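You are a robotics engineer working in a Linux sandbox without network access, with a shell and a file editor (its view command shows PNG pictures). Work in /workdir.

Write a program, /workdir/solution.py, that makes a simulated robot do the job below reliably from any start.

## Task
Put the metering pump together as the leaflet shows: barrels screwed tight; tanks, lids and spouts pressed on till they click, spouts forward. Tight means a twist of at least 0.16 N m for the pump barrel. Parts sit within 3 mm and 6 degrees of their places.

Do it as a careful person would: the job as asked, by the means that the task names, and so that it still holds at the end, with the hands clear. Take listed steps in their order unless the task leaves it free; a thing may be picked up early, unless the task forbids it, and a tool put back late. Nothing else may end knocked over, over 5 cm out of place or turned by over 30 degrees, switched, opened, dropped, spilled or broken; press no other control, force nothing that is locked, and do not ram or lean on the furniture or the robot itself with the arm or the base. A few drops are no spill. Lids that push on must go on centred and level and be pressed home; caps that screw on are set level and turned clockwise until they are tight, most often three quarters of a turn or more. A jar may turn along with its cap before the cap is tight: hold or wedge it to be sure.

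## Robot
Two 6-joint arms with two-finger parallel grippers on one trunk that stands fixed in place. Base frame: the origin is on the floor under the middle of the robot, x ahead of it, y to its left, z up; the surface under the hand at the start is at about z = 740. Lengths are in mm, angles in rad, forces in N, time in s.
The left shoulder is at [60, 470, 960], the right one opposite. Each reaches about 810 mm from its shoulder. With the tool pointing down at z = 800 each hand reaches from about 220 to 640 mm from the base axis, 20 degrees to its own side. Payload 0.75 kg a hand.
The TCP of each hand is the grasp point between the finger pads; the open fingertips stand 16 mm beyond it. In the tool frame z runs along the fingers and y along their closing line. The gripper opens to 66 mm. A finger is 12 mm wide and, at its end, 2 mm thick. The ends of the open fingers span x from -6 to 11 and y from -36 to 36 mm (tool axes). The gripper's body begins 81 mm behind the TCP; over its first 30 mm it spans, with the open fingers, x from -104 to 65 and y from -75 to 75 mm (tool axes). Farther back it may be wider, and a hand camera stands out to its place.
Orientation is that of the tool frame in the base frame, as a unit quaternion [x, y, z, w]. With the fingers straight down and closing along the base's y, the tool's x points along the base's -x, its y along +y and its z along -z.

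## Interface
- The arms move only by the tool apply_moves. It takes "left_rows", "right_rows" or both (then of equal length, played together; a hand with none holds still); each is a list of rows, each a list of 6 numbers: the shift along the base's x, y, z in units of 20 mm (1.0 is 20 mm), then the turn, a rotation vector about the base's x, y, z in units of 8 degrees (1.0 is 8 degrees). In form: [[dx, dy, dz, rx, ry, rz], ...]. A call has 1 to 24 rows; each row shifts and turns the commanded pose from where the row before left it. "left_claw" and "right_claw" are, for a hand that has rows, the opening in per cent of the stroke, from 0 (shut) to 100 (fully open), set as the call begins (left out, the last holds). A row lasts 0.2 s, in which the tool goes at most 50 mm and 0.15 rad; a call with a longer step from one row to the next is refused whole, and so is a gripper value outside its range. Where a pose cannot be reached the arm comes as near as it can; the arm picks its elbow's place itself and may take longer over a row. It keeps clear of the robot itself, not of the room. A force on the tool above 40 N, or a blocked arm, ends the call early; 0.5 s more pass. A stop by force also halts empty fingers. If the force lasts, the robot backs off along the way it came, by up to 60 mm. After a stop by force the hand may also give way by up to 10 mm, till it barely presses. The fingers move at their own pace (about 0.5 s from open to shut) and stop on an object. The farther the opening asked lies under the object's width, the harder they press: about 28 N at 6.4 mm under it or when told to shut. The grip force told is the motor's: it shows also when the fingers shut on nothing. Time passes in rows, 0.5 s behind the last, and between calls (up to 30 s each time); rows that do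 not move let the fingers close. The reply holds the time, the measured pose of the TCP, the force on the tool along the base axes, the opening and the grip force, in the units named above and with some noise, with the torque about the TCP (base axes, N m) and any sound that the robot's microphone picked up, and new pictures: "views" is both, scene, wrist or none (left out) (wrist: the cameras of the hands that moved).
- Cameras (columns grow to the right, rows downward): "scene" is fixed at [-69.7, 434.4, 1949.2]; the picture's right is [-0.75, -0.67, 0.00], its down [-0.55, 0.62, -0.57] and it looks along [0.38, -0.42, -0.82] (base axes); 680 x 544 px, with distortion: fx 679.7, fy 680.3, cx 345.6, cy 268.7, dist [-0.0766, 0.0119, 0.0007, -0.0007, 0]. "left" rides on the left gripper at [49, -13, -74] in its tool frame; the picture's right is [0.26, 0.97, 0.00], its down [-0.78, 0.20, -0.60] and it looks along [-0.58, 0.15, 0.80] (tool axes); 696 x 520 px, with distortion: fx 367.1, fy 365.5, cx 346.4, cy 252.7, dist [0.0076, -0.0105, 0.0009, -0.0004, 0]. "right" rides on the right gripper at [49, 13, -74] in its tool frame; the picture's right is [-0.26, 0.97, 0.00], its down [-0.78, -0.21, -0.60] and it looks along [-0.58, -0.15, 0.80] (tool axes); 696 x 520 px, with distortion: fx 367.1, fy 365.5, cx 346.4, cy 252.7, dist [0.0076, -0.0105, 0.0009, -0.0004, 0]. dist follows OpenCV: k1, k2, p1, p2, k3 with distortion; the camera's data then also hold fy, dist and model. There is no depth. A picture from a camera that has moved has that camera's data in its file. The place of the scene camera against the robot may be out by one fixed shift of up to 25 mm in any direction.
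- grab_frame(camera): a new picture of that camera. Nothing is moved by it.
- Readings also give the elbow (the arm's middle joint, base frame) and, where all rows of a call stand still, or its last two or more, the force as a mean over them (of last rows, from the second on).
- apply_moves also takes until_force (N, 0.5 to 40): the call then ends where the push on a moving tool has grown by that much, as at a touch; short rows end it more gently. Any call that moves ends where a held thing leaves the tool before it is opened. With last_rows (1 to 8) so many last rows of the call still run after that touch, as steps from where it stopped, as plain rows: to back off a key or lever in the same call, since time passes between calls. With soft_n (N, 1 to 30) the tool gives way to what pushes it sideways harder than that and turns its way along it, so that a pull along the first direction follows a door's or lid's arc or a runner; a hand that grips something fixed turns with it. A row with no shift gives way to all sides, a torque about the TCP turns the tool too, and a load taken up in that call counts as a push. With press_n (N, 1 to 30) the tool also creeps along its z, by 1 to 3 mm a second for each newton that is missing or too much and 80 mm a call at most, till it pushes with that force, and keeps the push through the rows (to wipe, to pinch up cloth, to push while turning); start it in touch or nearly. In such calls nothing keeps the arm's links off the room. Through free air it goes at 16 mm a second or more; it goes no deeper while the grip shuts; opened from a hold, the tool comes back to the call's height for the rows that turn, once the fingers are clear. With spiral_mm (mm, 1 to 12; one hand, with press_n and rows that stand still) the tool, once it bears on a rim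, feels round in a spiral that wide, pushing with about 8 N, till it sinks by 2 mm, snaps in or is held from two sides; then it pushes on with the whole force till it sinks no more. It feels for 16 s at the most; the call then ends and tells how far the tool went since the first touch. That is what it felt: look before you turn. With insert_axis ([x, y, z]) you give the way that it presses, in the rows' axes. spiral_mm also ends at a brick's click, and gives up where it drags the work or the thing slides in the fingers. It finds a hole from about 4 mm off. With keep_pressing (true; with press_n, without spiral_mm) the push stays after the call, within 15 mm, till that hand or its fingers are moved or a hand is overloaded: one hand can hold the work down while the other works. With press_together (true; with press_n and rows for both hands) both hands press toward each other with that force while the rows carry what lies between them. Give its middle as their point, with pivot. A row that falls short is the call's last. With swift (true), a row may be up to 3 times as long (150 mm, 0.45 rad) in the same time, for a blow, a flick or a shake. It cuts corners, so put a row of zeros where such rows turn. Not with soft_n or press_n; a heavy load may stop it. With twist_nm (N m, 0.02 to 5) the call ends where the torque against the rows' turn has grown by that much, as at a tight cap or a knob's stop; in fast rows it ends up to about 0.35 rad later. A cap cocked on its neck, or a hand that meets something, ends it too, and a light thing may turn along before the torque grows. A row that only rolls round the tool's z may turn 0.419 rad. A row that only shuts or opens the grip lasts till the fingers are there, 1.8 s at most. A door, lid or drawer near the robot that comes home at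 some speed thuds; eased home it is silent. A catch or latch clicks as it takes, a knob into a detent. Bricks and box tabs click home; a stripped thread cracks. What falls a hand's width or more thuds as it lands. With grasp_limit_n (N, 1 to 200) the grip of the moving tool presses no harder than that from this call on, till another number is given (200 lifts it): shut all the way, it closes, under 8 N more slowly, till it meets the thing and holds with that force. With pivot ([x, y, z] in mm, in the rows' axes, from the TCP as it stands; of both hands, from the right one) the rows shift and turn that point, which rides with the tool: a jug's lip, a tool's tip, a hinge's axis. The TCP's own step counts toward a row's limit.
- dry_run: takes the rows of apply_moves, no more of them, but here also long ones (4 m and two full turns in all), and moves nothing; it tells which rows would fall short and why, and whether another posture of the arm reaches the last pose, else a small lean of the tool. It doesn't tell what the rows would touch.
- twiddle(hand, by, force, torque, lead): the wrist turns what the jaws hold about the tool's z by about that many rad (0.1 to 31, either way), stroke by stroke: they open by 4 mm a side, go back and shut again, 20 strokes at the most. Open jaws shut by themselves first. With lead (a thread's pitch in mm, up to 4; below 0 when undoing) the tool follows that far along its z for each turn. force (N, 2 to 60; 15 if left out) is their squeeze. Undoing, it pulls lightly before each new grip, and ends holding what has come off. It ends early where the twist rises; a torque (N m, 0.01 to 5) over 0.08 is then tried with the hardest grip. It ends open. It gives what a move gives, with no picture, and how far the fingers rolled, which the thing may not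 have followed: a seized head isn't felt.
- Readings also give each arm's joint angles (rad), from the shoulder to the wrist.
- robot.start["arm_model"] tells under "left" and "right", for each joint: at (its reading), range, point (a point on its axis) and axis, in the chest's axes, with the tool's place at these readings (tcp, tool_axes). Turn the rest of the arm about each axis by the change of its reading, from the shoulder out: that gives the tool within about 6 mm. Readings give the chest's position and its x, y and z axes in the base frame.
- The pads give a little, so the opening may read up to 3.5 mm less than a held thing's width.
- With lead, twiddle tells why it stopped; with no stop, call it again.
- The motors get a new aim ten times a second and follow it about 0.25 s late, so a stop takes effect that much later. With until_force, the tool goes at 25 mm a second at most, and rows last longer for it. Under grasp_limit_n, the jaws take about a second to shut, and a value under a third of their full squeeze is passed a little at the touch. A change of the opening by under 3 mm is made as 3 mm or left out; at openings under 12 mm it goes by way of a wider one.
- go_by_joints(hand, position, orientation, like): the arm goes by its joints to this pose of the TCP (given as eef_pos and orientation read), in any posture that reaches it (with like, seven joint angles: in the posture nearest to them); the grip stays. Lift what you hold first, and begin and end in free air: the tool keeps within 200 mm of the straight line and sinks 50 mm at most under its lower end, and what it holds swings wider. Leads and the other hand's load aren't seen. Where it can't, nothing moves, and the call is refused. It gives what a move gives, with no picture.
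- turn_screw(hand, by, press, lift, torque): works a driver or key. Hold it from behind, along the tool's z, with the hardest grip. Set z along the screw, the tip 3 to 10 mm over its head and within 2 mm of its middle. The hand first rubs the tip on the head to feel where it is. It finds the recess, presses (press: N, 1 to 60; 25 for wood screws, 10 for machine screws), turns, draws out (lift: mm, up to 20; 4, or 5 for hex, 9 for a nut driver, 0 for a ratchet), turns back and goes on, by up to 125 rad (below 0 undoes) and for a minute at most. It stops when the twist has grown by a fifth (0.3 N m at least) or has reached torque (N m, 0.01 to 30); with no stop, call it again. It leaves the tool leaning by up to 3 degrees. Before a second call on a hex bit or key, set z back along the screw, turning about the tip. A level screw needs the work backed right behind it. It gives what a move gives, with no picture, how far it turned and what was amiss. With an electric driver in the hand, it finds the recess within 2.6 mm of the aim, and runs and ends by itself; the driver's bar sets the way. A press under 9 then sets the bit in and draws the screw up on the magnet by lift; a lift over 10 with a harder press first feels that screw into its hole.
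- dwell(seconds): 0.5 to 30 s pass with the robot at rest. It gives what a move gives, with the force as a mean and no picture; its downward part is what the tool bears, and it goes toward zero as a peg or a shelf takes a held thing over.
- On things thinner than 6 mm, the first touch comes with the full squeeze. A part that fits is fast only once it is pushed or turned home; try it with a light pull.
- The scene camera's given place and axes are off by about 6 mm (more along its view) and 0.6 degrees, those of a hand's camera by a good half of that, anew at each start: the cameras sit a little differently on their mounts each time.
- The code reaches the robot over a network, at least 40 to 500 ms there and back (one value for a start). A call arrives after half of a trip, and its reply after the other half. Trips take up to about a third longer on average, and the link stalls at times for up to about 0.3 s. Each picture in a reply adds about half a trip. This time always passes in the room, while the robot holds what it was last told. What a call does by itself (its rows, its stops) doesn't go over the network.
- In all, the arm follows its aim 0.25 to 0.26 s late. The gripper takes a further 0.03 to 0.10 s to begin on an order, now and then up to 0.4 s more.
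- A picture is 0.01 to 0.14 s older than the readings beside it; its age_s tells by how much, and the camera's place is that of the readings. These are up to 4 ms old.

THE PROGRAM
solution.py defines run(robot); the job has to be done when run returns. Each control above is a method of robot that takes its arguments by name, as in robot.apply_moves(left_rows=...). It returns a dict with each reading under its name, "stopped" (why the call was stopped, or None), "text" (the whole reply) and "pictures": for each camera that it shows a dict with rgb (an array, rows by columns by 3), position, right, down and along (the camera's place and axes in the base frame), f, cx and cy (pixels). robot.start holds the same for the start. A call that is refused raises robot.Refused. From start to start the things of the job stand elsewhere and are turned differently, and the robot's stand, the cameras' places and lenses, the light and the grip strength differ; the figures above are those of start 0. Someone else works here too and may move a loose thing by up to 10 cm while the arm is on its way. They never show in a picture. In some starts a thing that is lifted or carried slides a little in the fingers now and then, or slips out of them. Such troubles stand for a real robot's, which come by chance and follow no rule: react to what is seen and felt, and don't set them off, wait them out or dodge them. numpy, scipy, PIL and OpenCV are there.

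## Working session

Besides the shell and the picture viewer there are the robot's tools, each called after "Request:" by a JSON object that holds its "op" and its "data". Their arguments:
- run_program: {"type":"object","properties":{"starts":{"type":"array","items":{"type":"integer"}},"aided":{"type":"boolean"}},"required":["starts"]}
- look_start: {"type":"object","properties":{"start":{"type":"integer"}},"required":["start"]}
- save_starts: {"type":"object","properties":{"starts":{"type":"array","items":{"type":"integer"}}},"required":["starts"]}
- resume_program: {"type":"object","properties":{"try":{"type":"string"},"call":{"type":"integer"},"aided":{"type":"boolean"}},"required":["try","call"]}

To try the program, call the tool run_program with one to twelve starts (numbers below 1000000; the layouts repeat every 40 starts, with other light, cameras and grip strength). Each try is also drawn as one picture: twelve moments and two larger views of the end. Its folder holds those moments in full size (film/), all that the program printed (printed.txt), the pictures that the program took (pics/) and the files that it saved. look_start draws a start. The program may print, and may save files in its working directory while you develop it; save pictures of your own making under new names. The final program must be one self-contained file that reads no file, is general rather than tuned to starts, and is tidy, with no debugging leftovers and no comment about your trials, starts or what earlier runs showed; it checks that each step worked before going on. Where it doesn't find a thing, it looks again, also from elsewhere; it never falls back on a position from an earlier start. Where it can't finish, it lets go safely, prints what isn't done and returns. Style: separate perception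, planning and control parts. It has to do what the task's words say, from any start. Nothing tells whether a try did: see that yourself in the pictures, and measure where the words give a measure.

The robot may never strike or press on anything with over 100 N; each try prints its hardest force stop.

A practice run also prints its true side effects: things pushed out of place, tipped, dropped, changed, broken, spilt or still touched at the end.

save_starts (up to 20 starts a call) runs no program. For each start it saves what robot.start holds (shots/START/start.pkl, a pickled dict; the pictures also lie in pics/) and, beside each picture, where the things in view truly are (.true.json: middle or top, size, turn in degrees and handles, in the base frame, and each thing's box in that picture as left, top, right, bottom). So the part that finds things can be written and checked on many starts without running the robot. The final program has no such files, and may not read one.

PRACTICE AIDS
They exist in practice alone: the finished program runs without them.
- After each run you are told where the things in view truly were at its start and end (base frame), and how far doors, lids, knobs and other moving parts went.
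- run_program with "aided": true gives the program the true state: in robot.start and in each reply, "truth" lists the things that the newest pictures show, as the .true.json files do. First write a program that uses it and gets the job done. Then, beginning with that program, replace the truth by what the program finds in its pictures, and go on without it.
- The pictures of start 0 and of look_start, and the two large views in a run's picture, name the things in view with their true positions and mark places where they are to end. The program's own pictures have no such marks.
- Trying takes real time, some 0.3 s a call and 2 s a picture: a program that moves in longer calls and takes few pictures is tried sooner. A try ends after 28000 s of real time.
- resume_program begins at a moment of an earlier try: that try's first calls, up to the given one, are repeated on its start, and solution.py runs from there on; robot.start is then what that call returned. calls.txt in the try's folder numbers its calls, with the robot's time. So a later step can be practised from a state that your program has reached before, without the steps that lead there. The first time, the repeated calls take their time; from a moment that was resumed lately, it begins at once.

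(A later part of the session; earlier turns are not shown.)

View /tmp/m.png

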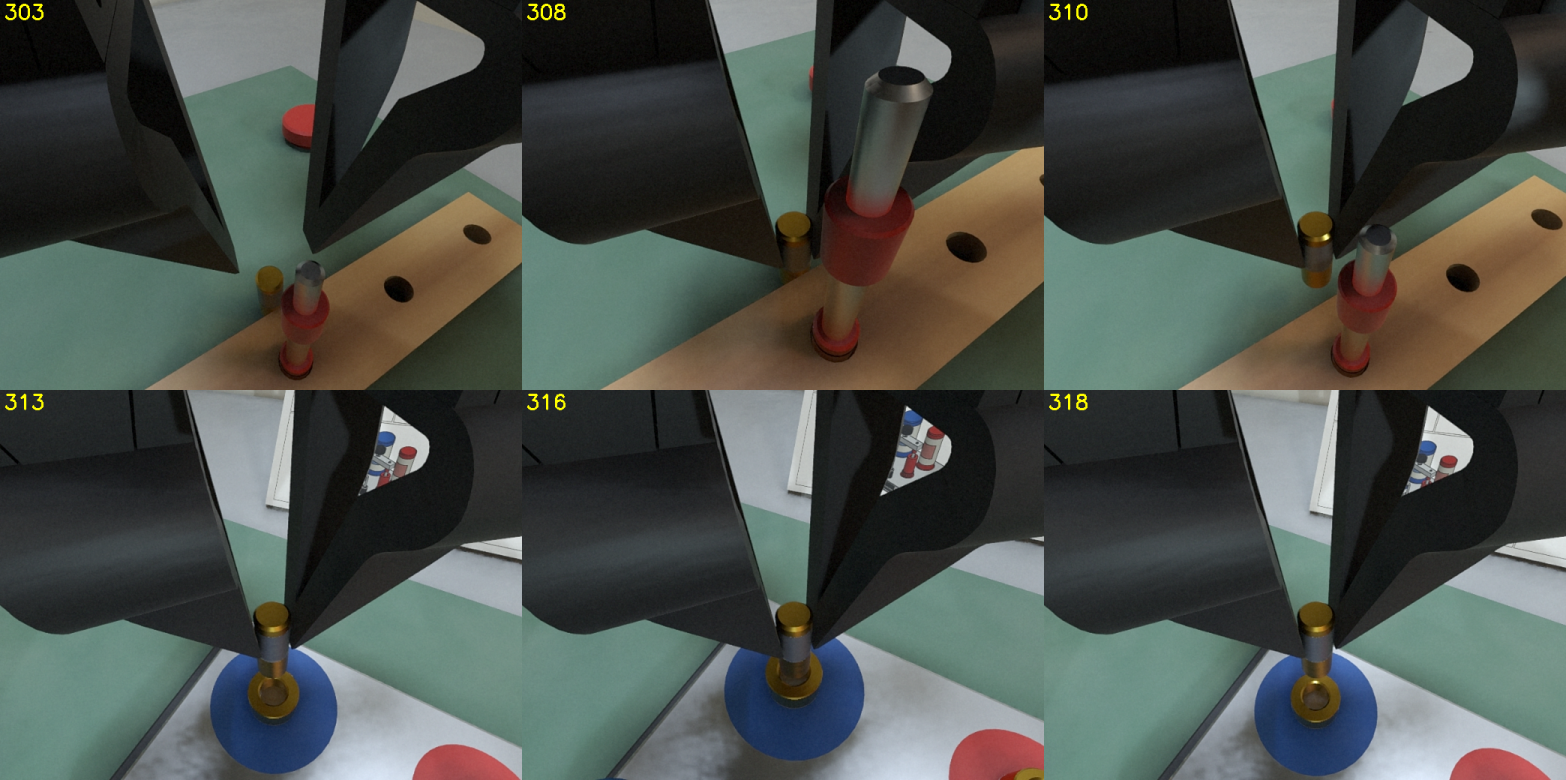

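```bash
cd /workdir && wc -l src/*.py && cat src/b2_kit.py && cat src/d2_tracking.py
```

```text
   105 src/a_geometry.py
   104 src/b2_kit.py
   107 src/b_shapes.py
    80 src/c2_world.py
   265 src/c_vision.py
    66 src/d2_tracking.py
   199 src/d_finding.py
   102 src/e_kinematics.py
   263 src/f2_plan.py
   167 src/f_space.py
   154 src/g_control.py
   136 src/h_hands.py
   152 src/i_lookout.py
   272 src/j_fitter.py
   104 src/k_job.py
  2276 total
from b_shapes import *

PLATE_TOP, TABLE_TOP = 30.0, -10.0
SIDES = {BLUE: 1, RED: -1}
BOSS, SPIGOT, NIPPLE = np.array([-18.0, 45.0]), np.array([52.0, 45.0]), np.array([-68.0, 20.5])


def base_shape():
    rods = []
    for colour, boss_mark, boss, spigot_mark, spigot in ((BLUE, 21.3, 11.8, 30.8, 11.55), (RED, 19.3, 9.95, 24.75, 9.8)):
        side = [1, SIDES[colour]]
        rods += stack([(30, 30.1, boss_mark, colour), (30, 39.5, boss, BRASS)], BOSS * side)
        rods += stack([(30, 30.1, spigot_mark, colour), (30, 40.7, spigot, BRASS)], SPIGOT * side)
        rods += stack([(30, 40, 3.9, BRASS)], NIPPLE * side)
    return Shape(rods, [((-83.6, -83.4, 6.6), (86.3, 83.4, 30), GREY), ((-95, -100, 0), (95, 100, 6.6), BLACK)])


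BASE = base_shape()
BOARD = Shape(boxes=[((-135, -440, TABLE_TOP), (205, 440, 0), GREEN)])
TABLE = Shape(boxes=[((-400, -900, TABLE_TOP - 30), (600, 900, TABLE_TOP), GREY)])
LEAFLET = Shape(boxes=[((0, -210, 0), (2, 210, 282), WHITE)])
LEAFLET_ROOM = Shape(boxes=[((0, -450, 0), (2, 450, 282), UNKNOWN)])     # stands in till it is found
LEAFLET_LEAN = math.radians(20)
HEADROOM = 95.0     # no loose part stands higher


@dataclass(eq=False)
class Kind:
    """A kind of thing. Its frame has the origin in the middle of its foot and z along its axis."""
    name: str
    family: str
    colour: int             # by which it is looked for
    shape: Shape
    grips: tuple = ()       # (height on the axis, width there, depth beyond the TCP)
    seat: float = 0.0       # height of its foot over the foot of what it goes on
    entry: float = 0.0      # how far over its seat it meets the rim of its socket
    catch: float = 0.0      # how far over its seat the thread or the catch stops it
    ups: tuple = (Z, X, -Z)     # its directions that can point up when it rests
    round: bool = True

    def resting(self, up, step=15):
        """Its poses at rest on level ground at the origin, with a direction up, for each turn that differs."""
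        R = align(up, Z)
        middle = R @ self.shape.centre * [1, 1, 0] if up[2] == 0 else 0 * Z
        level = pose(-middle - Z * (self.shape.surface @ R[2]).min(), R)
        angles = [0] if self.round and up[2] else np.radians(np.arange(0, 360, step))
        return [pose(R=rot_z(angle)) @ level for angle in angles]


def barrel(name, colour, radius, bore):
    shape = Shape(stack([(0, 11, radius + 2.1, colour), (11, 57.5, radius, colour), (57.5, 57.6, bore, BLACK)]))
    return Kind(name, "barrel", colour, shape, [(44, 2 * radius, 3), (32, 2 * radius, 6)], PLATE_TOP, 9.5, 4.7)


def tank(name, colour, radius):
    shape = Shape(stack([(0, 13.6, radius, colour), (13.6, 94.2, radius, WHITE), (94.2, 94.3, radius - 3.1, UNKNOWN)]))
    return Kind(name, "tank", colour, shape, [(72, 2 * radius, 3), (56, 2 * radius, 6)], PLATE_TOP, 10.7, 1)


def lid(name, colour, radius):
    shape = Shape(stack([(0, 6.5, radius - 5.5, colour), (6.5, 16.5, radius, colour), (16.5, 19, radius - 1.8, colour)]))
    return Kind(name, "lid", colour, shape, [(13, 2 * radius, 9)], 89, 6, 3)


def piston(name, colour, radius):
    shape = Shape(stack([(0, 0.8, radius - 1, colour), (0.8, 3.7, radius, colour), (3.7, 5.8, radius, BLACK),
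                         (5.8, 14.8, radius, colour), (14.8, 16.9, radius, BLACK), (16.9, 20.5, radius, colour),
                         (20.5, 21.5, radius - 1, colour), (21.5, 60, 3.9, GREY), (60, 73.5, 5.9, colour),
                         (73.5, 90, 2.93, GREY), (90, 91, 1.93, GREY)]))
    return Kind(name, "piston", colour, shape, [(67, 12, 6)], 10.6, 47.4, ups=(Z, X))


def strainer():
    shape = Shape(stack([(0, 13, 5.8, BRASS), (13, 29.4, 5.8, GREY), (29.4, 32.6, 5.8, BRASS)]))
    return Kind("strainer", "strainer", BRASS, shape, [(27, 12, 8), (24, 12, 12), (22, 12, 15.5)], PLATE_TOP, 10.7)


def yoke():
    holes = [rod for side in (1, -1) for rod in stack([(14.6, 14.7, 3.66, BLACK)], (0, 44.6 * side))]
    shape = Shape(stack([(14.6, 26, 7, BLACK), (26, 36.8, 16.6, BLACK), (36.8, 39.5, 15, BLACK)]) + holes,
                  [((-10.7, -57.4, 0), (10.7, 57.4, 14.3), GREEN), ((-10.7, -57.4, 14.3), (10.7, 57.4, 14.6), GREY)])
    return Kind("yoke", "yoke", BLACK, shape, [(31, 34, 7)], 74, 17, round=False)


def spout():
    tube = [(-out, 0, height) for out, height in
            ((0, 23.7), (0, 55), (3.1, 62.3), (10.5, 65.4), (41.4, 65.4), (46, 63.5), (47.9, 58.9), (47.9, 49.7))]
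    shape = Shape(stack([(0, 23.7, 9.85, BLACK)]) + [(a, b, 3, GREY) for a, b in zip(tube, tube[1:])])
    return Kind("spout", "spout", BLACK, shape, [(15, 20, 7), (44, 6, 4)], PLATE_TOP, 10, 1.5, (Z, Y, -Y), False)


STRAINER, YOKE, SPOUT = strainer(), yoke(), spout()
THREAD_PITCH = 1.5
CLICKING = ("tank", "lid", "spout")
RACK = Kind("rack", "rack", WOOD, Shape(boxes=[((-22.3, -115, 0), (22.3, 115, 12), WOOD)]), ups=(Z,), round=False)
PEG = Kind("peg", "peg", WOOD, Shape(stack([(0, 12, 3.9, WOOD)])), ups=(Z,))
LEAFLET_STEPS = [
    [barrel("blue barrel", BLUE, 16.25, 9.95), barrel("red barrel", RED, 14.25, 7.45)],
    [STRAINER, STRAINER],
    [tank("resin tank", BLUE, 28), tank("hardener tank", RED, 22)],
    [lid("blue lid", BLUE, 28.8), lid("red lid", RED, 22.8)],
    [piston("blue piston", BLUE, 9), piston("red piston", RED, 6.45)],
    [YOKE],
    [SPOUT, SPOUT]]
from d_finding import *
# =============================================================================================
# Perception: keeping track of things in single views
# =============================================================================================


def refit(view, part, others, shift, turn):
    """Fits a part near its known pose. Gives the fit, and its merit if enough of the part should show."""
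    fit = fit_pose([view], part.kind.shape, part.pose, spread(shift, turn), others, (16, 10, 6, 4, 3, 3))
    merit = fit.share * math.sqrt(likeness([view], part.kind, fit.pose, others, unseen=0.6))
    shows = fit.expected > 12 and view.sees(view.project(part.centre))
    trace('   refit',part.kind.name,round(merit,2),round(fit.share,2),round(fit.expected),shows,difference(fit.pose,part.pose)*[1,1,1,57,57,57]) #dev
    return fit, merit if shows else None


def fit_base(view, start, others, doubt):
    """Fits the pump base near a pose that is known to about doubt (mm); None if it is not there."""
    for size, reaches in ((doubt, (8, 5, 3, 3)), (8, (25, 16, 10, 6, 4, 3))):
        fit = fit_pose([view], BASE, start, spread([size, size, doubt / 2], np.array([doubt, doubt, 2 * size]) * 0.13),
                       others, reaches)
        trace('   base',round(fit.share,2),round(fit.found),difference(fit.pose,start)*[1,1,1,57,57,57]) #dev
        if fit.share > 0.45:
            return fit.pose
        if fit.expected < 60:
            return start
    return None


def fit_held(view, shape, start, pads, others):
    """Fits a held part that may have slid down or swung between the pads, whose frame is given.

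    Gives the fit and whether the part has left the pose in which it was held.
    """
    closing = pads[:3, 1]
    down = unit(-Z + closing * closing[2])
    frame = pose(pads[:3, 3], np.c_[np.cross(closing, down), closing, down])

    def fit_from(slide, swing, across):
        T = shifted(turned(start, from_rotvec(closing * swing), pads[:3, 3]), down * slide)
        return fit_pose([view], shape, T, spread_about(T, frame, [across, 0.4, 2.5], [0.8, 5 * across, 0.8]), others)

    def worth(fit):
        return fit.found * fit.share

    steady = fit_from(0, 0, 0.5)
    trials = [(slide, 0) for slide in range(0, 30, 5)] + list(itertools.product((0, 12), (-0.45, -0.2, 0.2, 0.45)))
    moved = max((fit_from(*trial, 1.2) for trial in trials), key=worth)
    trace('   held',round(steady.share,2),round(steady.found),difference(steady.pose,start)*[1,1,1,57,57,57],'| moved',round(moved.share,2),round(moved.found),difference(moved.pose,start)*[1,1,1,57,57,57]) #dev
    return (moved, True) if worth(moved) > 1.3 * worth(steady) + 2 else (steady, False)


def fit_standing(view, shape, start, height, doubt, others):
    """Fits a held part whose origin is known to be at a height, which tells its distance from the camera."""
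    ray = start[:3, 3] - view.eye
    start = shifted(start, ray / ray[2] * (height - start[2, 3]))
    return fit_pose([view], shape, start, spread([1.5, 1.5, doubt], [1.2, 1.2, 1.2]), others)


def outline_near(view, camera, bodies, others, point):
    """How much of some bodies' outlines would show near a point if a view's camera were elsewhere."""
    view, total = copy.copy(view), 0.0
    view.camera = camera
    for shape, T in bodies:
        outline = visible_outline(view, shape, T, [body for body in others if body[1] is not T])
        total += outline.weight @ np.exp(-0.5 * ((move(T, outline.points) - point) ** 2).sum(1) / 35 ** 2)
    return total
```

```bash
cd /workdir && cat src/f2_plan.py
```

```text
from f_space import *
# =============================================================================================
# Planning: grasps and transfers
# =============================================================================================

FULL_OPENING, PAD_MIDDLE = 66.0, 2.5
LEAST_SWING = math.radians(45)      # of a stroke that screws a barrel in
TURNS = np.array([pose(R=rot_z(angle)) for angle in np.radians(np.arange(0, 360, 15))])


@dataclass(eq=False)
class Grasp:
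    tool: np.ndarray        # in the part's frame
    pads: np.ndarray        # where they press, in tool axes
    width: float
    opening: float          # of the fingers on their way to and from the part
    back: float             # how far the open hand has to draw back to be clear of the part
    cost: float

    def standoff(self, tool):
        return tool @ pose(-Z * self.back)


@dataclass(eq=False)
class Station:
    """Where a part can be taken or left, in any of some poses that are as good as one another."""
    poses: np.ndarray
    lift: float             # how far straight up the part has to go from there
    swing: float = 0.0      # how far clockwise the hand has to be able to turn it there
    cost: float = 0.0
    side: int = None        # of the pump, if this is a seat
    peg: Part = None

    def stages(self, part_poses, grasp_tools):
        """The tool's poses while it holds the part here."""
        tools = part_poses @ grasp_tools
        turns = np.linspace(0, -self.swing, 4)[1:] if self.swing else []
        return [tools, pose(Z * self.lift) @ tools] + [part_poses @ pose(R=rot_z(a)) @ grasp_tools for a in turns]


def same_poses(kind, T):
    """The poses that cannot be told from one."""
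    return T @ (TURNS if kind.round else TURNS[::12] if kind is YOKE else TURNS[:1])


def seat_station(world, part, side):
    kind, seat = part.kind, world.seat(part.kind, side)
    lift = Space(world.bodies(part)).lift(kind.shape, seat, kind.entry + 9)
    return Station(same_poses(kind, seat), lift, LEAST_SWING * (kind.family == "barrel"), side=side)


def rest_stations(world, part, upright):
    """Where a part can be left for a while: on a peg, or on the free board, also lying if it is not upright."""
    kind, space = part.kind, Space(world.bodies(part))
    stations = [Station((peg.pose @ turn)[None], 24, cost=3, peg=peg) for peg in world.holders for turn in TURNS[::2]
                if kind is SPOUT and peg.kind is PEG]
    attitudes = [] if kind is SPOUT else kind.resting(Z, 30 if kind.round else 20)[:9]
    spots = [(x, y, attitudes) for x in range(-117, 180, 32) for y in range(-288, 289, 32)]
    if not upright:
        spots += [(x, y, kind.resting(kind.ups[1], 30)) for x in range(-70, 150, 70) for y in range(-315, 316, 70)]
    for x, y, attitudes in spots:
        for T in (shifted(attitude, [x, y, 0]) for attitude in attitudes):
            if (np.abs(move(T, kind.shape.surface)[:, :2] - [35, 0]) < [160, 430]).all():
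                stations.append(Station(same_poses(kind, T), 20, cost=2 + (tilt_of(T) > 1 or kind.family == "piston")))
    return [station for station in stations
            if space.part_clearance(kind.shape, shifted(station.poses[0], Z * (30 if station.peg else 19))) > 13.5]


def way_back(points, width):
    """An opening, and a distance to draw back, that free the hand from a part's points; or None."""
    for opening in np.minimum(width + np.array([14, 22, 30]), FULL_OPENING):
        for back in range(0, 130, 10):
            gap = min(hand_distances(points + Z * back, opening))
            if gap > 18:
                return opening, back
            if gap < 3.5:
                break
    return None


@functools.cache
def grasps_of(kind):
    """Ways to take a part, with the fingers closing across its axis. The camera sees best from below."""
    azimuths = [0] if kind.round else np.radians(np.arange(0, 360, 15))
    pitches = np.radians([*range(-170, 181, 10), 35, 45, 55] if kind.round else [-45, -30, -15, 0, 15, 25, 35, 42, 50, 60, 75, 90, 110])
    grasps = []
    for rank, (height, width, depth) in enumerate(kind.grips):
        pads = np.array([PAD_MIDDLE, 0, depth])
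        for attitude in hand_attitudes(azimuths, pitches):
            tool = pose(Z * height - attitude @ pads, attitude)
            points = move(inverse(tool), kind.shape.surface)
            fingers, palm = hand_distances(points, width)
            if fingers > -0.8 and palm > 6 and (way := way_back(points, width)):
                pitch = math.atan2(-attitude[2, 0], -attitude[2, 2])
                grasps.append(Grasp(tool, pads, width, *way, 0.5 * rank + pitch ** 2 + 1.5 * min(max(-pitch, 0), 0.6)))
    return grasps


def reach_costs(kinematics, station, grasps):
    """For each grasp and each pose of the station, how awkward it is to reach (inf if it cannot be)."""
    stages = station.stages(station.poses[None], np.array([grasp.tool for grasp in grasps])[:, None])
    stages.append(stages[0] @ np.array([pose(-Z * grasp.back) for grasp in grasps])[:, None])
    postures = kinematics.solve(np.array(stages))
    lowest = (stages[0][..., 2, :3] @ PALM.corners.T).min(-1) + stages[0][..., 2, 3]
    steady = (np.abs(postures - postures[0]) < 1.2 + station.swing).all((0, 3))
    costs = np.full((len(grasps), len(TURNS)), np.inf)
    costs[:, :len(station.poses)] = np.where(steady & (lowest > TABLE_TOP), posture_cost(postures).max(0), np.inf)
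    return costs


def crowding_cost(kinematics, space, tools, opening):
    """How tight it is for the hand in some poses (inf if it would touch)."""
    cost = 0.0
    for tool in tools:
        fingers, palm = space.hand_clearances(tool, opening)
        if fingers < 2 or palm < 7 or space.forearm_clearance(*kinematics.links(kinematics.solve(tool))[1:]) < 10:
            return np.inf
        cost = max(cost, ramp(-fingers, -8, 0) + 2 * ramp(-palm, -20, -5))
    return cost


@dataclass
class Visit:
    """An arm with a grasp at a station."""
    arm: object
    grasp: Grasp
    station: Station
    pose: np.ndarray        # of the part

    @property
    def tool(self):
        return self.pose @ self.grasp.tool

    @property
    def tools(self):
        """The poses that the hand goes through here."""
        return self.station.stages(self.pose, self.grasp.tool) + [self.grasp.standoff(self.tool)]

    def clearance(self, space):
        kinematics = self.arm.kinematics
        return min(space.clearance(kinematics, kinematics.solve(tool), self.grasp.opening) for tool in self.tools)


@dataclass
class Way:
    visits: list            # taking and leaving, in turn
    cost: float


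class Transfer:
    """Finds how to bring a part to a goal, setting it down on the way where one grasp will not do."""

    def __init__(self, arms, kind, space, held=None):
        self.space, self.kind, self.held = space, kind, held
        self.grasps = {arm: grasps_of(kind) + ([held[1]] if held and held[0] is arm else []) for arm in arms}
        self.holds = [(arm, grasp) for arm in arms for grasp in self.grasps[arm]]
        self.grasp_costs = np.array([grasp.cost for _, grasp in self.holds])
        self.stations, self.costs, self.best, self.checked = [], [], [], set()

    def plan(self, start, goal, find_rests):
        """The part's best way, or None."""
        self._add([start, goal])
        if self.held:
            self.best[0][:] = [0 if hold == self.held else np.inf for hold in self.holds]
        best = None
        for stops in range(3):
            if best and best.cost < 4.5 * stops:
                break
            if stops == 1:
                self._add(find_rests())
            while (chain := self._cheapest_chain(stops, best.cost if best else np.inf)):
                cost, links = chain
                if all(self._confirm(*link) for link in links[bool(self.held):]):
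                    best = Way([self._visit(*link) for link in links], cost)
                    break
        return best

    def _add(self, stations):
        for station in stations:
            self.stations.append(station)
            self.costs.append(np.vstack([reach_costs(arm.kinematics, station, grasps) for arm, grasps in self.grasps.items()]))
            self.best.append(self.costs[-1].min(1))

    def _cheapest_chain(self, stops, limit):
        """Its cost as far as it is known, and pairs of indices (station, hold) for each taking and leaving."""
        rests = np.array(self.best[2:]).reshape(-1, len(self.holds))
        if stops and not len(rests):
            return None
        to_go, levels = self.best[1] + self.grasp_costs, []
        for _ in range(stops):
            leave = rests + to_go
            arrive = rests + (leave.min(1) + [station.cost for station in self.stations[2:]])[:, None]
            levels.insert(0, (arrive, leave))
            to_go = arrive.min(0) + self.grasp_costs
        hold = (self.best[0] + to_go).argmin()
        cost, links = self.best[0][hold] + to_go[hold], [(0, hold)]
        for arrive, leave in levels:
            rest = arrive[:, hold].argmin()
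            links += [(rest + 2, hold), (rest + 2, hold := leave[rest].argmin())]
        return (cost, links + [(1, hold)]) if cost < limit else None

    def _visit(self, station, hold):
        return Visit(*self.holds[hold], self.stations[station], self.stations[station].poses[self.costs[station][hold].argmin()])

    def _confirm(self, station, hold):
        """Adds the cost of crowding to a visit; true once the cheapest way to make it has been checked."""
        costs = self.costs[station][hold]
        if (station, hold, costs.argmin()) in self.checked:
            return True
        self.checked.add((station, hold, costs.argmin()))
        visit = self._visit(station, hold)
        costs[costs.argmin()] += crowding_cost(visit.arm.kinematics, self.space, visit.tools, visit.grasp.opening)
        self.best[station][hold] = costs.min()
        return False


def plan_way(arms, world, part, goal, held=None, ignoring=(), direct=False):
    """The best way to a goal for a part that stands somewhere or is held by (arm, grasp); or None."""
    kind, space = part.kind, Space(world.bodies(part, *ignoring))
    now = held[0].tool @ inverse(held[1].tool) if held else part.pose
    start = Station(same_poses(kind, now), space.lift(kind.shape, now, 25))
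    return Transfer(arms, kind, space, held).plan(
        start, goal, lambda: [] if direct else rest_stations(world, part, tilt_of(now) < 0.7))


def plan_rest(arms, world, part, near, held=None, suits=lambda station: True):
    """The best way to one of the suitable rests that are nearest to a point; or None."""
    now = held[0].tool @ inverse(held[1].tool) if held else part.pose
    stations = sorted(rest_stations(world, part, tilt_of(now) < 0.7), key=lambda s: np.linalg.norm(s.poses[0, :3, 3] - near))
    ways = (plan_way(arms, world, part, station, held, direct=True) for station in stations if suits(station))
    return min(itertools.islice(filter(None, ways), 20), key=lambda way: way.cost, default=None)


def plan_room(arms, world, part, goal):
    """The loose part that is most in another's way, and a way for it to a rest where it is not; or None."""
    loose = [other for other in world.parts if other is not part and other.pose is not None and not other.mounted
             and other.kind.family != "piston"]
    wanted = plan_way(arms, world, part, goal, ignoring=loose)
    if not wanted or not loose:
        return None

    def room(shape, T):
        space = Space([(shape, T)])
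        return min(min(visit.clearance(space), space.part_clearance(part.kind.shape, visit.pose)) for visit in wanted.visits)

    blocker = min(loose, key=lambda other: room(*other.body))
    way = plan_rest(arms, world, blocker, blocker.centre, suits=lambda s: room(blocker.kind.shape, s.poses[0]) > 30)
    return way and (blocker, way)


def socket_viewpoint(kinematics, view, hover, opening, load, supports, bodies, mouth):
    """A tool pose above or beside a hovering one, from which most of a socket shows past the held part."""
    space, best = Space(bodies), (-np.inf, shifted(hover, 16 * Z))
    out = unit(-hover[:3, 0] * [1, 1, 0])
    for up, ahead, aside in itertools.product((16, 45), (0, -25, 25, -50, 50), (0, -45, 45)):
        shift = ahead * out + aside * np.cross(Z, out)
        tools = [shifted(hover, up * Z + share * shift) for share in (0, 0.5, 1)]
        postures = kinematics.solve(np.array(tools))
        if in_range(postures).all() and min(space.clearance(kinematics, q, opening, load) for q in postures) > 16:
            others = bodies + [(load[0], tools[-1] @ load[1])]
            shows = outline_near(view, tools[-1] @ kinematics.mount, supports, others, mouth)
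            best = max(best, (shows * (1 - (up + np.linalg.norm(shift)) / 170), tools[-1]), key=itemgetter(0))
    return best[1]
```

```bash
cd /workdir && cat src/g_control.py src/h_hands.py
```

```text
from f2_plan import *
# =============================================================================================
# Control: moving an arm with soft joints
# =============================================================================================


class Trouble(Exception):
    """A step that did not work."""


def camera_pose(picture):
    axes = np.array([picture["right"], picture["down"], picture["along"]]).T
    return pose(picture["position"], Rotation.from_matrix(axes).as_matrix())


class Arm:
    """Sends an arm along postures. The commands lead each joint by its friction and its load."""

    STIFFNESS = np.array([90, 300, 700, 100, 300, 50]) * 1000.0       # N mm per rad
    FRICTION = np.array([2, 7.5, 5, 2, 3, 2]) / 1000                  # rad of lag without a load
    GEAR_LOSS = np.array([0, 0.48, 0.6, 0, 0, 0])                     # more lag, as a share of the sag
    RUN_UP = np.array([4, 12, 7, 5, 5, 5]) / 1000                     # rad

    def __init__(self, robot, hand):
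        self.robot, self.hand, start = robot, hand, robot.start
        self.origin = np.round(np.add(start["chest position"], start["arm_model"][hand]["point"][1]))
        self._read(start)
        mount = inverse(shifted(arm_chain(self.q)[2], self.origin)) @ camera_pose(start["pictures"][hand])
        self.lighting = Lighting()
        shift = finger_shift(View(start["pictures"][hand], mount, self.lighting), pose(), self.opening)
        self.kinematics = Kinematics(pose(self.origin), shifted(mount, -shift))
        self.heard, self.view = "", None
        outward = rot_z(math.copysign(0.3, self.origin[1]))
        self.parked = arm_joints(pose(outward @ [330, 0, 130], outward @ DOWN))
        self._let_be()

    @property
    def tool(self):
        return self.kinematics.tool(self.q)

    def _read(self, reply):
        """Takes in the readings; the pose reading adds a digit to the joint readings."""
        self.reply, hand = reply, self.hand
        coarse = np.array(reply[f"{hand}_joint angles"])[[0, 1, 3, 4, 5, 6]] * JOINT_SIGNS[hand]
        read = pose(reply[f"{hand}_eef_pos"] - self.origin, Rotation.from_quat(reply[f"{hand}_orientation"]).as_matrix())
        weight, slopes = spread(0.06, 0.04), jacobian(coarse)
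        self.q = coarse + np.linalg.solve(slopes.T @ weight @ slopes + np.eye(6) / 0.0005 ** 2,
                                          slopes.T @ weight @ difference(read, arm_chain(coarse)[2]))
        self.opening, self.squeeze = reply[f"{hand}_gripper_width"], reply[f"{hand}_finger_force"]
        self.force = np.array(reply.get(f"{hand}_mean force", reply[f"{hand}_wrist_force"]))
        self.torque = np.array(reply[f"{hand}_wrist_torque"])

    def _let_be(self):
        """The robot's command now is the one that holds the arm where it stands."""
        self.wanted, self.way = self.q, np.zeros(6)
        self.aim = self._aim_at(self.q, 0 * Z)

    def _aim_at(self, q, push):
        sag = weight_torques(q) / self.STIFFNESS
        load = jacobian(q)[:3].T @ (self.kinematics.shoulder[:3, :3].T @ push) / self.STIFFNESS
        return arm_chain(q - sag + load + self.way * (self.FRICTION + self.GEAR_LOSS * np.abs(sag)))[2]

    def _rows_to(self, aim):
        step = difference(aim, self.aim)
        count = int(max(np.linalg.norm(step[:3]) / 48, np.linalg.norm(step[3:]) / 0.145)) + 1
        self.aim = aim
        return [(np.r_[step[:3] / 20, np.degrees(step[3:]) / 8] / count).tolist()] * count

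    def _send(self, rows, **options):
        while rows:
            cut = len(rows) if len(rows) <= 24 else min(24, len(rows) - 4)
            batch, rows = rows[:cut], rows[cut:]
            extras = {key: value for key, value in options.items() if key != "views" or not rows}
            try:
                self._read(self.robot.apply_moves(**{f"{self.hand}_rows": batch}, **extras))
            except self.robot.Refused as refusal:
                self._let_be()
                raise Trouble(f"a move was refused ({refusal})") from None
            self.heard += str(self.reply.get("heard") or "")
            if self.reply["stopped"] or "out of reach" in self.reply["text"]:
                self._let_be()
                raise Trouble(f"the {self.hand} arm was stopped ({self.reply['stopped'] or 'out of reach'})")

    def follow(self, path, push=0 * Z, touching=False, rest=1, **options):
        """Goes through the postures. Unless the hand touches something, its lag is learnt at the end."""
        rows, reached = [], self.wanted if touching else self.q
        for k, q in enumerate(path):
            back = ((q - reached) * self.way <= 0) & (np.abs(q - reached) > 1e-3)
            self.way = np.where(back, np.sign(q - reached), self.way)
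            if k == 0 and back[1:3].any():
                rows += self._rows_to(self._aim_at(reached, push))
            rows += self._rows_to(self._aim_at(q, push))
            reached = np.where((q - reached) * self.way > 0, q, reached)
        self.wanted = path[-1]
        self._send(rows + [[0.0] * 6] * rest, **options)
        if not touching:
            lag = difference(self._aim_at(self.q, push), self.aim)
            self.aim = displaced(self.aim, lag * [1, 1, 1, 0.6, 0.6, 0.6])

    def press(self, tool, push, **options):
        """Holds a tool pose against something, with a force."""
        self.wanted = self.kinematics.solve(tool)
        self._send(self._rows_to(self._aim_at(self.wanted, push)) + [[0.0] * 6] * 2, **options)

    def glide(self, tool, step=8.0, **options):
        """Goes straight to a tool pose."""
        start = self.kinematics.tool(self.wanted) if options.get("touching") else self.tool
        path = line(self.kinematics, start, tool, step)
        if path is None:
            raise Trouble(f"a place is out of the {self.hand} arm's reach")
        self.follow(path, **options)

    def advance(self, shift, **options):
        """Shifts the wanted pose on, whatever the hand may touch."""
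        self.glide(shifted(self.kinematics.tool(self.wanted), shift), touching=True, rest=0, **options)

    def settle(self, tool, point, tolerance):
        """Comes down to a tool pose again and again, until a point (in tool axes) is over its place.

        Each joint makes a short run-up, so that its friction acts the same way every time and further on.
        """
        self.way = np.where(self.kinematics.solve(shifted(tool, -3 * Z)) > self.kinematics.solve(tool), 1, -1)
        offset, run_up = 0 * Z, self.way * self.RUN_UP
        for gain in (0.9, 0.7, 0.6, 0.5, 0.4, 0.4, 0.4, 0.4):
            wanted = self.kinematics.solve(shifted(tool, offset))
            if not in_range(wanted, 0):
                break
            self.wanted, self.way = wanted, -self.way
            rows = self._rows_to(self._aim_at(wanted - run_up, 0 * Z)) + [[0.0] * 6]
            self.way = -self.way
            for share in (1, 0.6, 0.3, 0):
                rows += self._rows_to(self._aim_at(wanted - share * run_up, 0 * Z))
            self._send(rows)
            miss = move(self.tool, point) - move(tool, point)
            trace('    settle', miss, np.degrees(difference(self.tool, tool)[3:])) #dev
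            if np.linalg.norm(miss * [1, 1, 0.2]) < tolerance:
                break
            offset = offset - gain * np.clip(miss, -4, 4)
        self.wanted, self.aim = self.q, self._aim_at(self.q, 0 * Z)

    def set_opening(self, opening):
        """Opens the fingers that far, or shuts them on something, and waits till they have done so."""
        for _ in range(3):
            before = self.opening
            self._send([[0.0] * 6] * 2, **{f"{self.hand}_claw": min(100.0, 100 * opening / FULL_OPENING)})
            if abs(self.opening - opening) < 2 or (self.squeeze > 15 and abs(self.opening - before) < 0.5):
                break

    def look(self):
        """A view from the hand's camera, with the arm at rest."""
        self._send([[0.0] * 6], views="wrist")
        self.view = View(self.reply["pictures"][self.hand], self.kinematics.camera(self.q), self.lighting)
        self.view.hide_fingers(self.tool, self.opening)
        return self.view
from g_control import *
# =============================================================================================
# Control: taking, carrying and leaving parts
# =============================================================================================


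class Hands:
    """Both arms, of which one works at a time while the other is parked."""

    def __init__(self, robot, world):
        self.arms, self.world = [Arm(robot, hand) for hand in ("left", "right")], world
        self.arm = None         # the one that is not parked
        self.part = None        # what it holds
        self.planned = None     # the grasp as it was planned
        self.anchor = None      # as it was last measured against something that the part stood on
        self.grasp = None       # and as it was last seen

    @property
    def hold(self):
        """The held part's pose in tool axes."""
        return inverse(self.grasp.tool)

    @property
    def load(self):
        return (self.part.kind.shape, self.hold) if self.part else None

    @property
    def held_pose(self):
        return self.arm.tool @ self.hold

    def travel(self, arm, posture, opening=None):
        """Takes an arm to a posture along a clear way. Empty fingers are set to an opening first."""
        if self.arm not in (None, arm):
            self.park()
        self.arm, space = arm, Space(self.world.bodies())
        if opening and abs(opening - arm.opening) > 2:
            arm.set_opening(opening)

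        def route_between(start, end):
            return route(arm.kinematics, space, start, end, arm.opening, self.load)

        way = route_between(arm.q, posture)
        if way is None:
            halves = route_between(arm.q, arm.parked), route_between(arm.parked, posture)
            if None in halves:
                raise Trouble(f"there is no clear way for the {arm.hand} arm")
            way = halves[0] + halves[1]
        arm.follow(np.vstack([sweep(*leg) for leg in zip([arm.q, *way], way)]))
        self.check_grip()

    def park(self):
        if self.arm:
            self.travel(self.arm, self.arm.parked)
        self.arm = None

    def look_at(self, arm, target, distance, turn=0.0, pitch=0.0):
        """A view of a target from above the loose parts, or None if the arm cannot get one."""
        posture = viewpoint(arm.kinematics, Space(self.world.bodies()), target, distance, FULL_OPENING,
                            self.load if arm is self.arm else None, math.radians(turn), math.radians(pitch))
        if posture is None:
            return None
        self.travel(arm, posture)
        if not self.part and arm.opening < FULL_OPENING - 3:
            arm.set_opening(FULL_OPENING)
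        return arm.look()

    def take(self, part, visit):
        arm, grasp, world = visit.arm, visit.grasp, self.world
        spin = inverse(part.pose) @ visit.pose
        self.travel(arm, arm.kinematics.solve(grasp.standoff(visit.tool)), grasp.opening)
        fit, merit = refit(arm.look(), part, world.bodies(part), [6, 6, 0.8], [1, 1, 4])
        if merit is not None and merit < 0.22 and not part.found_again:
            part.lose()
            raise Trouble(f"the {part.kind.name} is no longer where it was")
        part.pose = fit.pose @ spin
        world.note_peg(part)
        tool = part.pose @ grasp.tool
        if np.linalg.norm((grasp.standoff(tool) - arm.tool)[:3, 3]) > 2:
            arm.glide(grasp.standoff(tool))
        arm.glide(tool @ pose(-Z * 5), step=10)
        arm.glide(tool, step=3)
        trace('   reached', difference(arm.tool, tool) * [1, 1, 1, 57, 57, 57]) #dev
        if np.linalg.norm((tool - arm.tool)[:3, 3]) > 2:
            arm.settle(tool, grasp.pads, 1.2)
        arm.set_opening(0)
        trace('   shut', arm.opening, grasp.width, arm.squeeze, difference(arm.tool, tool) * [1, 1, 1, 57, 57, 57]) #dev
        if not -4 < arm.opening - grasp.width < 2:
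            arm.set_opening(grasp.opening)
            arm.glide(grasp.standoff(tool))
            part.lose()
            raise Trouble(f"the fingers did not shut on the {part.kind.name}")
        hold = inverse(arm.tool) @ part.pose
        middle = move(hold, Z * ((grasp.pads - hold[:3, 3]) @ hold[:3, 2]))
        hold = shifted(turned(hold, align(hold[:3, 2], unit(hold[:3, 2] * [1, 0, 1])), middle), -Y * middle[1])
        self.part, self.planned, part.pose = part, grasp, None
        self.grasp = self.anchor = replace(grasp, tool=inverse(hold))
        self.measure_hold(arm.look(), self.held_pose[2, 3], 0.8)
        arm.glide(shifted(arm.tool, Z * visit.station.lift), step=5)
        self.watch(arm.look())

    def check_grip(self):
        if self.part and not -4.5 < self.arm.opening - self.grasp.width < 6:
            part, self.part.last, self.part = self.part, move(self.held_pose, self.part.kind.shape.centre), None
            raise Trouble(f"the {part.kind.name} slipped out of the fingers")

    def watch(self, view):
        """Sees how the part sits in the fingers now."""
        self.check_grip()
        tool = self.arm.tool
        fit, moved = fit_held(view, self.part.kind.shape, tool @ inverse(self.anchor.tool), tool @ pose(self.grasp.pads),
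                              self.world.bodies())
        self.grasp = replace(self.grasp, tool=inverse(fit.pose) @ tool)
        if moved:
            self.anchor = self.grasp

    def measure_hold(self, view, height, doubt):
        """The same, and better, while the part stands at a known height."""
        fit = fit_standing(view, self.part.kind.shape, self.held_pose, height, doubt, self.world.bodies())
        trace('   standing', round(fit.share, 2), round(fit.found), difference(fit.pose, self.held_pose) * [1, 1, 1, 57, 57, 57]) #dev
        self.grasp = self.anchor = replace(self.grasp, tool=inverse(fit.pose) @ self.arm.tool)

    def let_go(self):
        """Opens the fingers and draws back from the part."""
        arm, part = self.arm, self.part
        part.pose, self.part = self.held_pose, None
        arm.set_opening(self.grasp.opening)
        arm.glide(self.grasp.standoff(arm.tool))

    def get_clear(self):
        """After a step went wrong, lifts a held part out of whatever it may be in."""
        self.check_grip()
        if self.part:
            shape, T, space = self.part.kind.shape, self.held_pose, Space(self.world.bodies())
            if space.part_clearance(shape, T) < 8:
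                self.arm.glide(shifted(self.arm.tool, Z * space.lift(shape, T, 15)), step=4)
            self.watch(self.arm.look())
```

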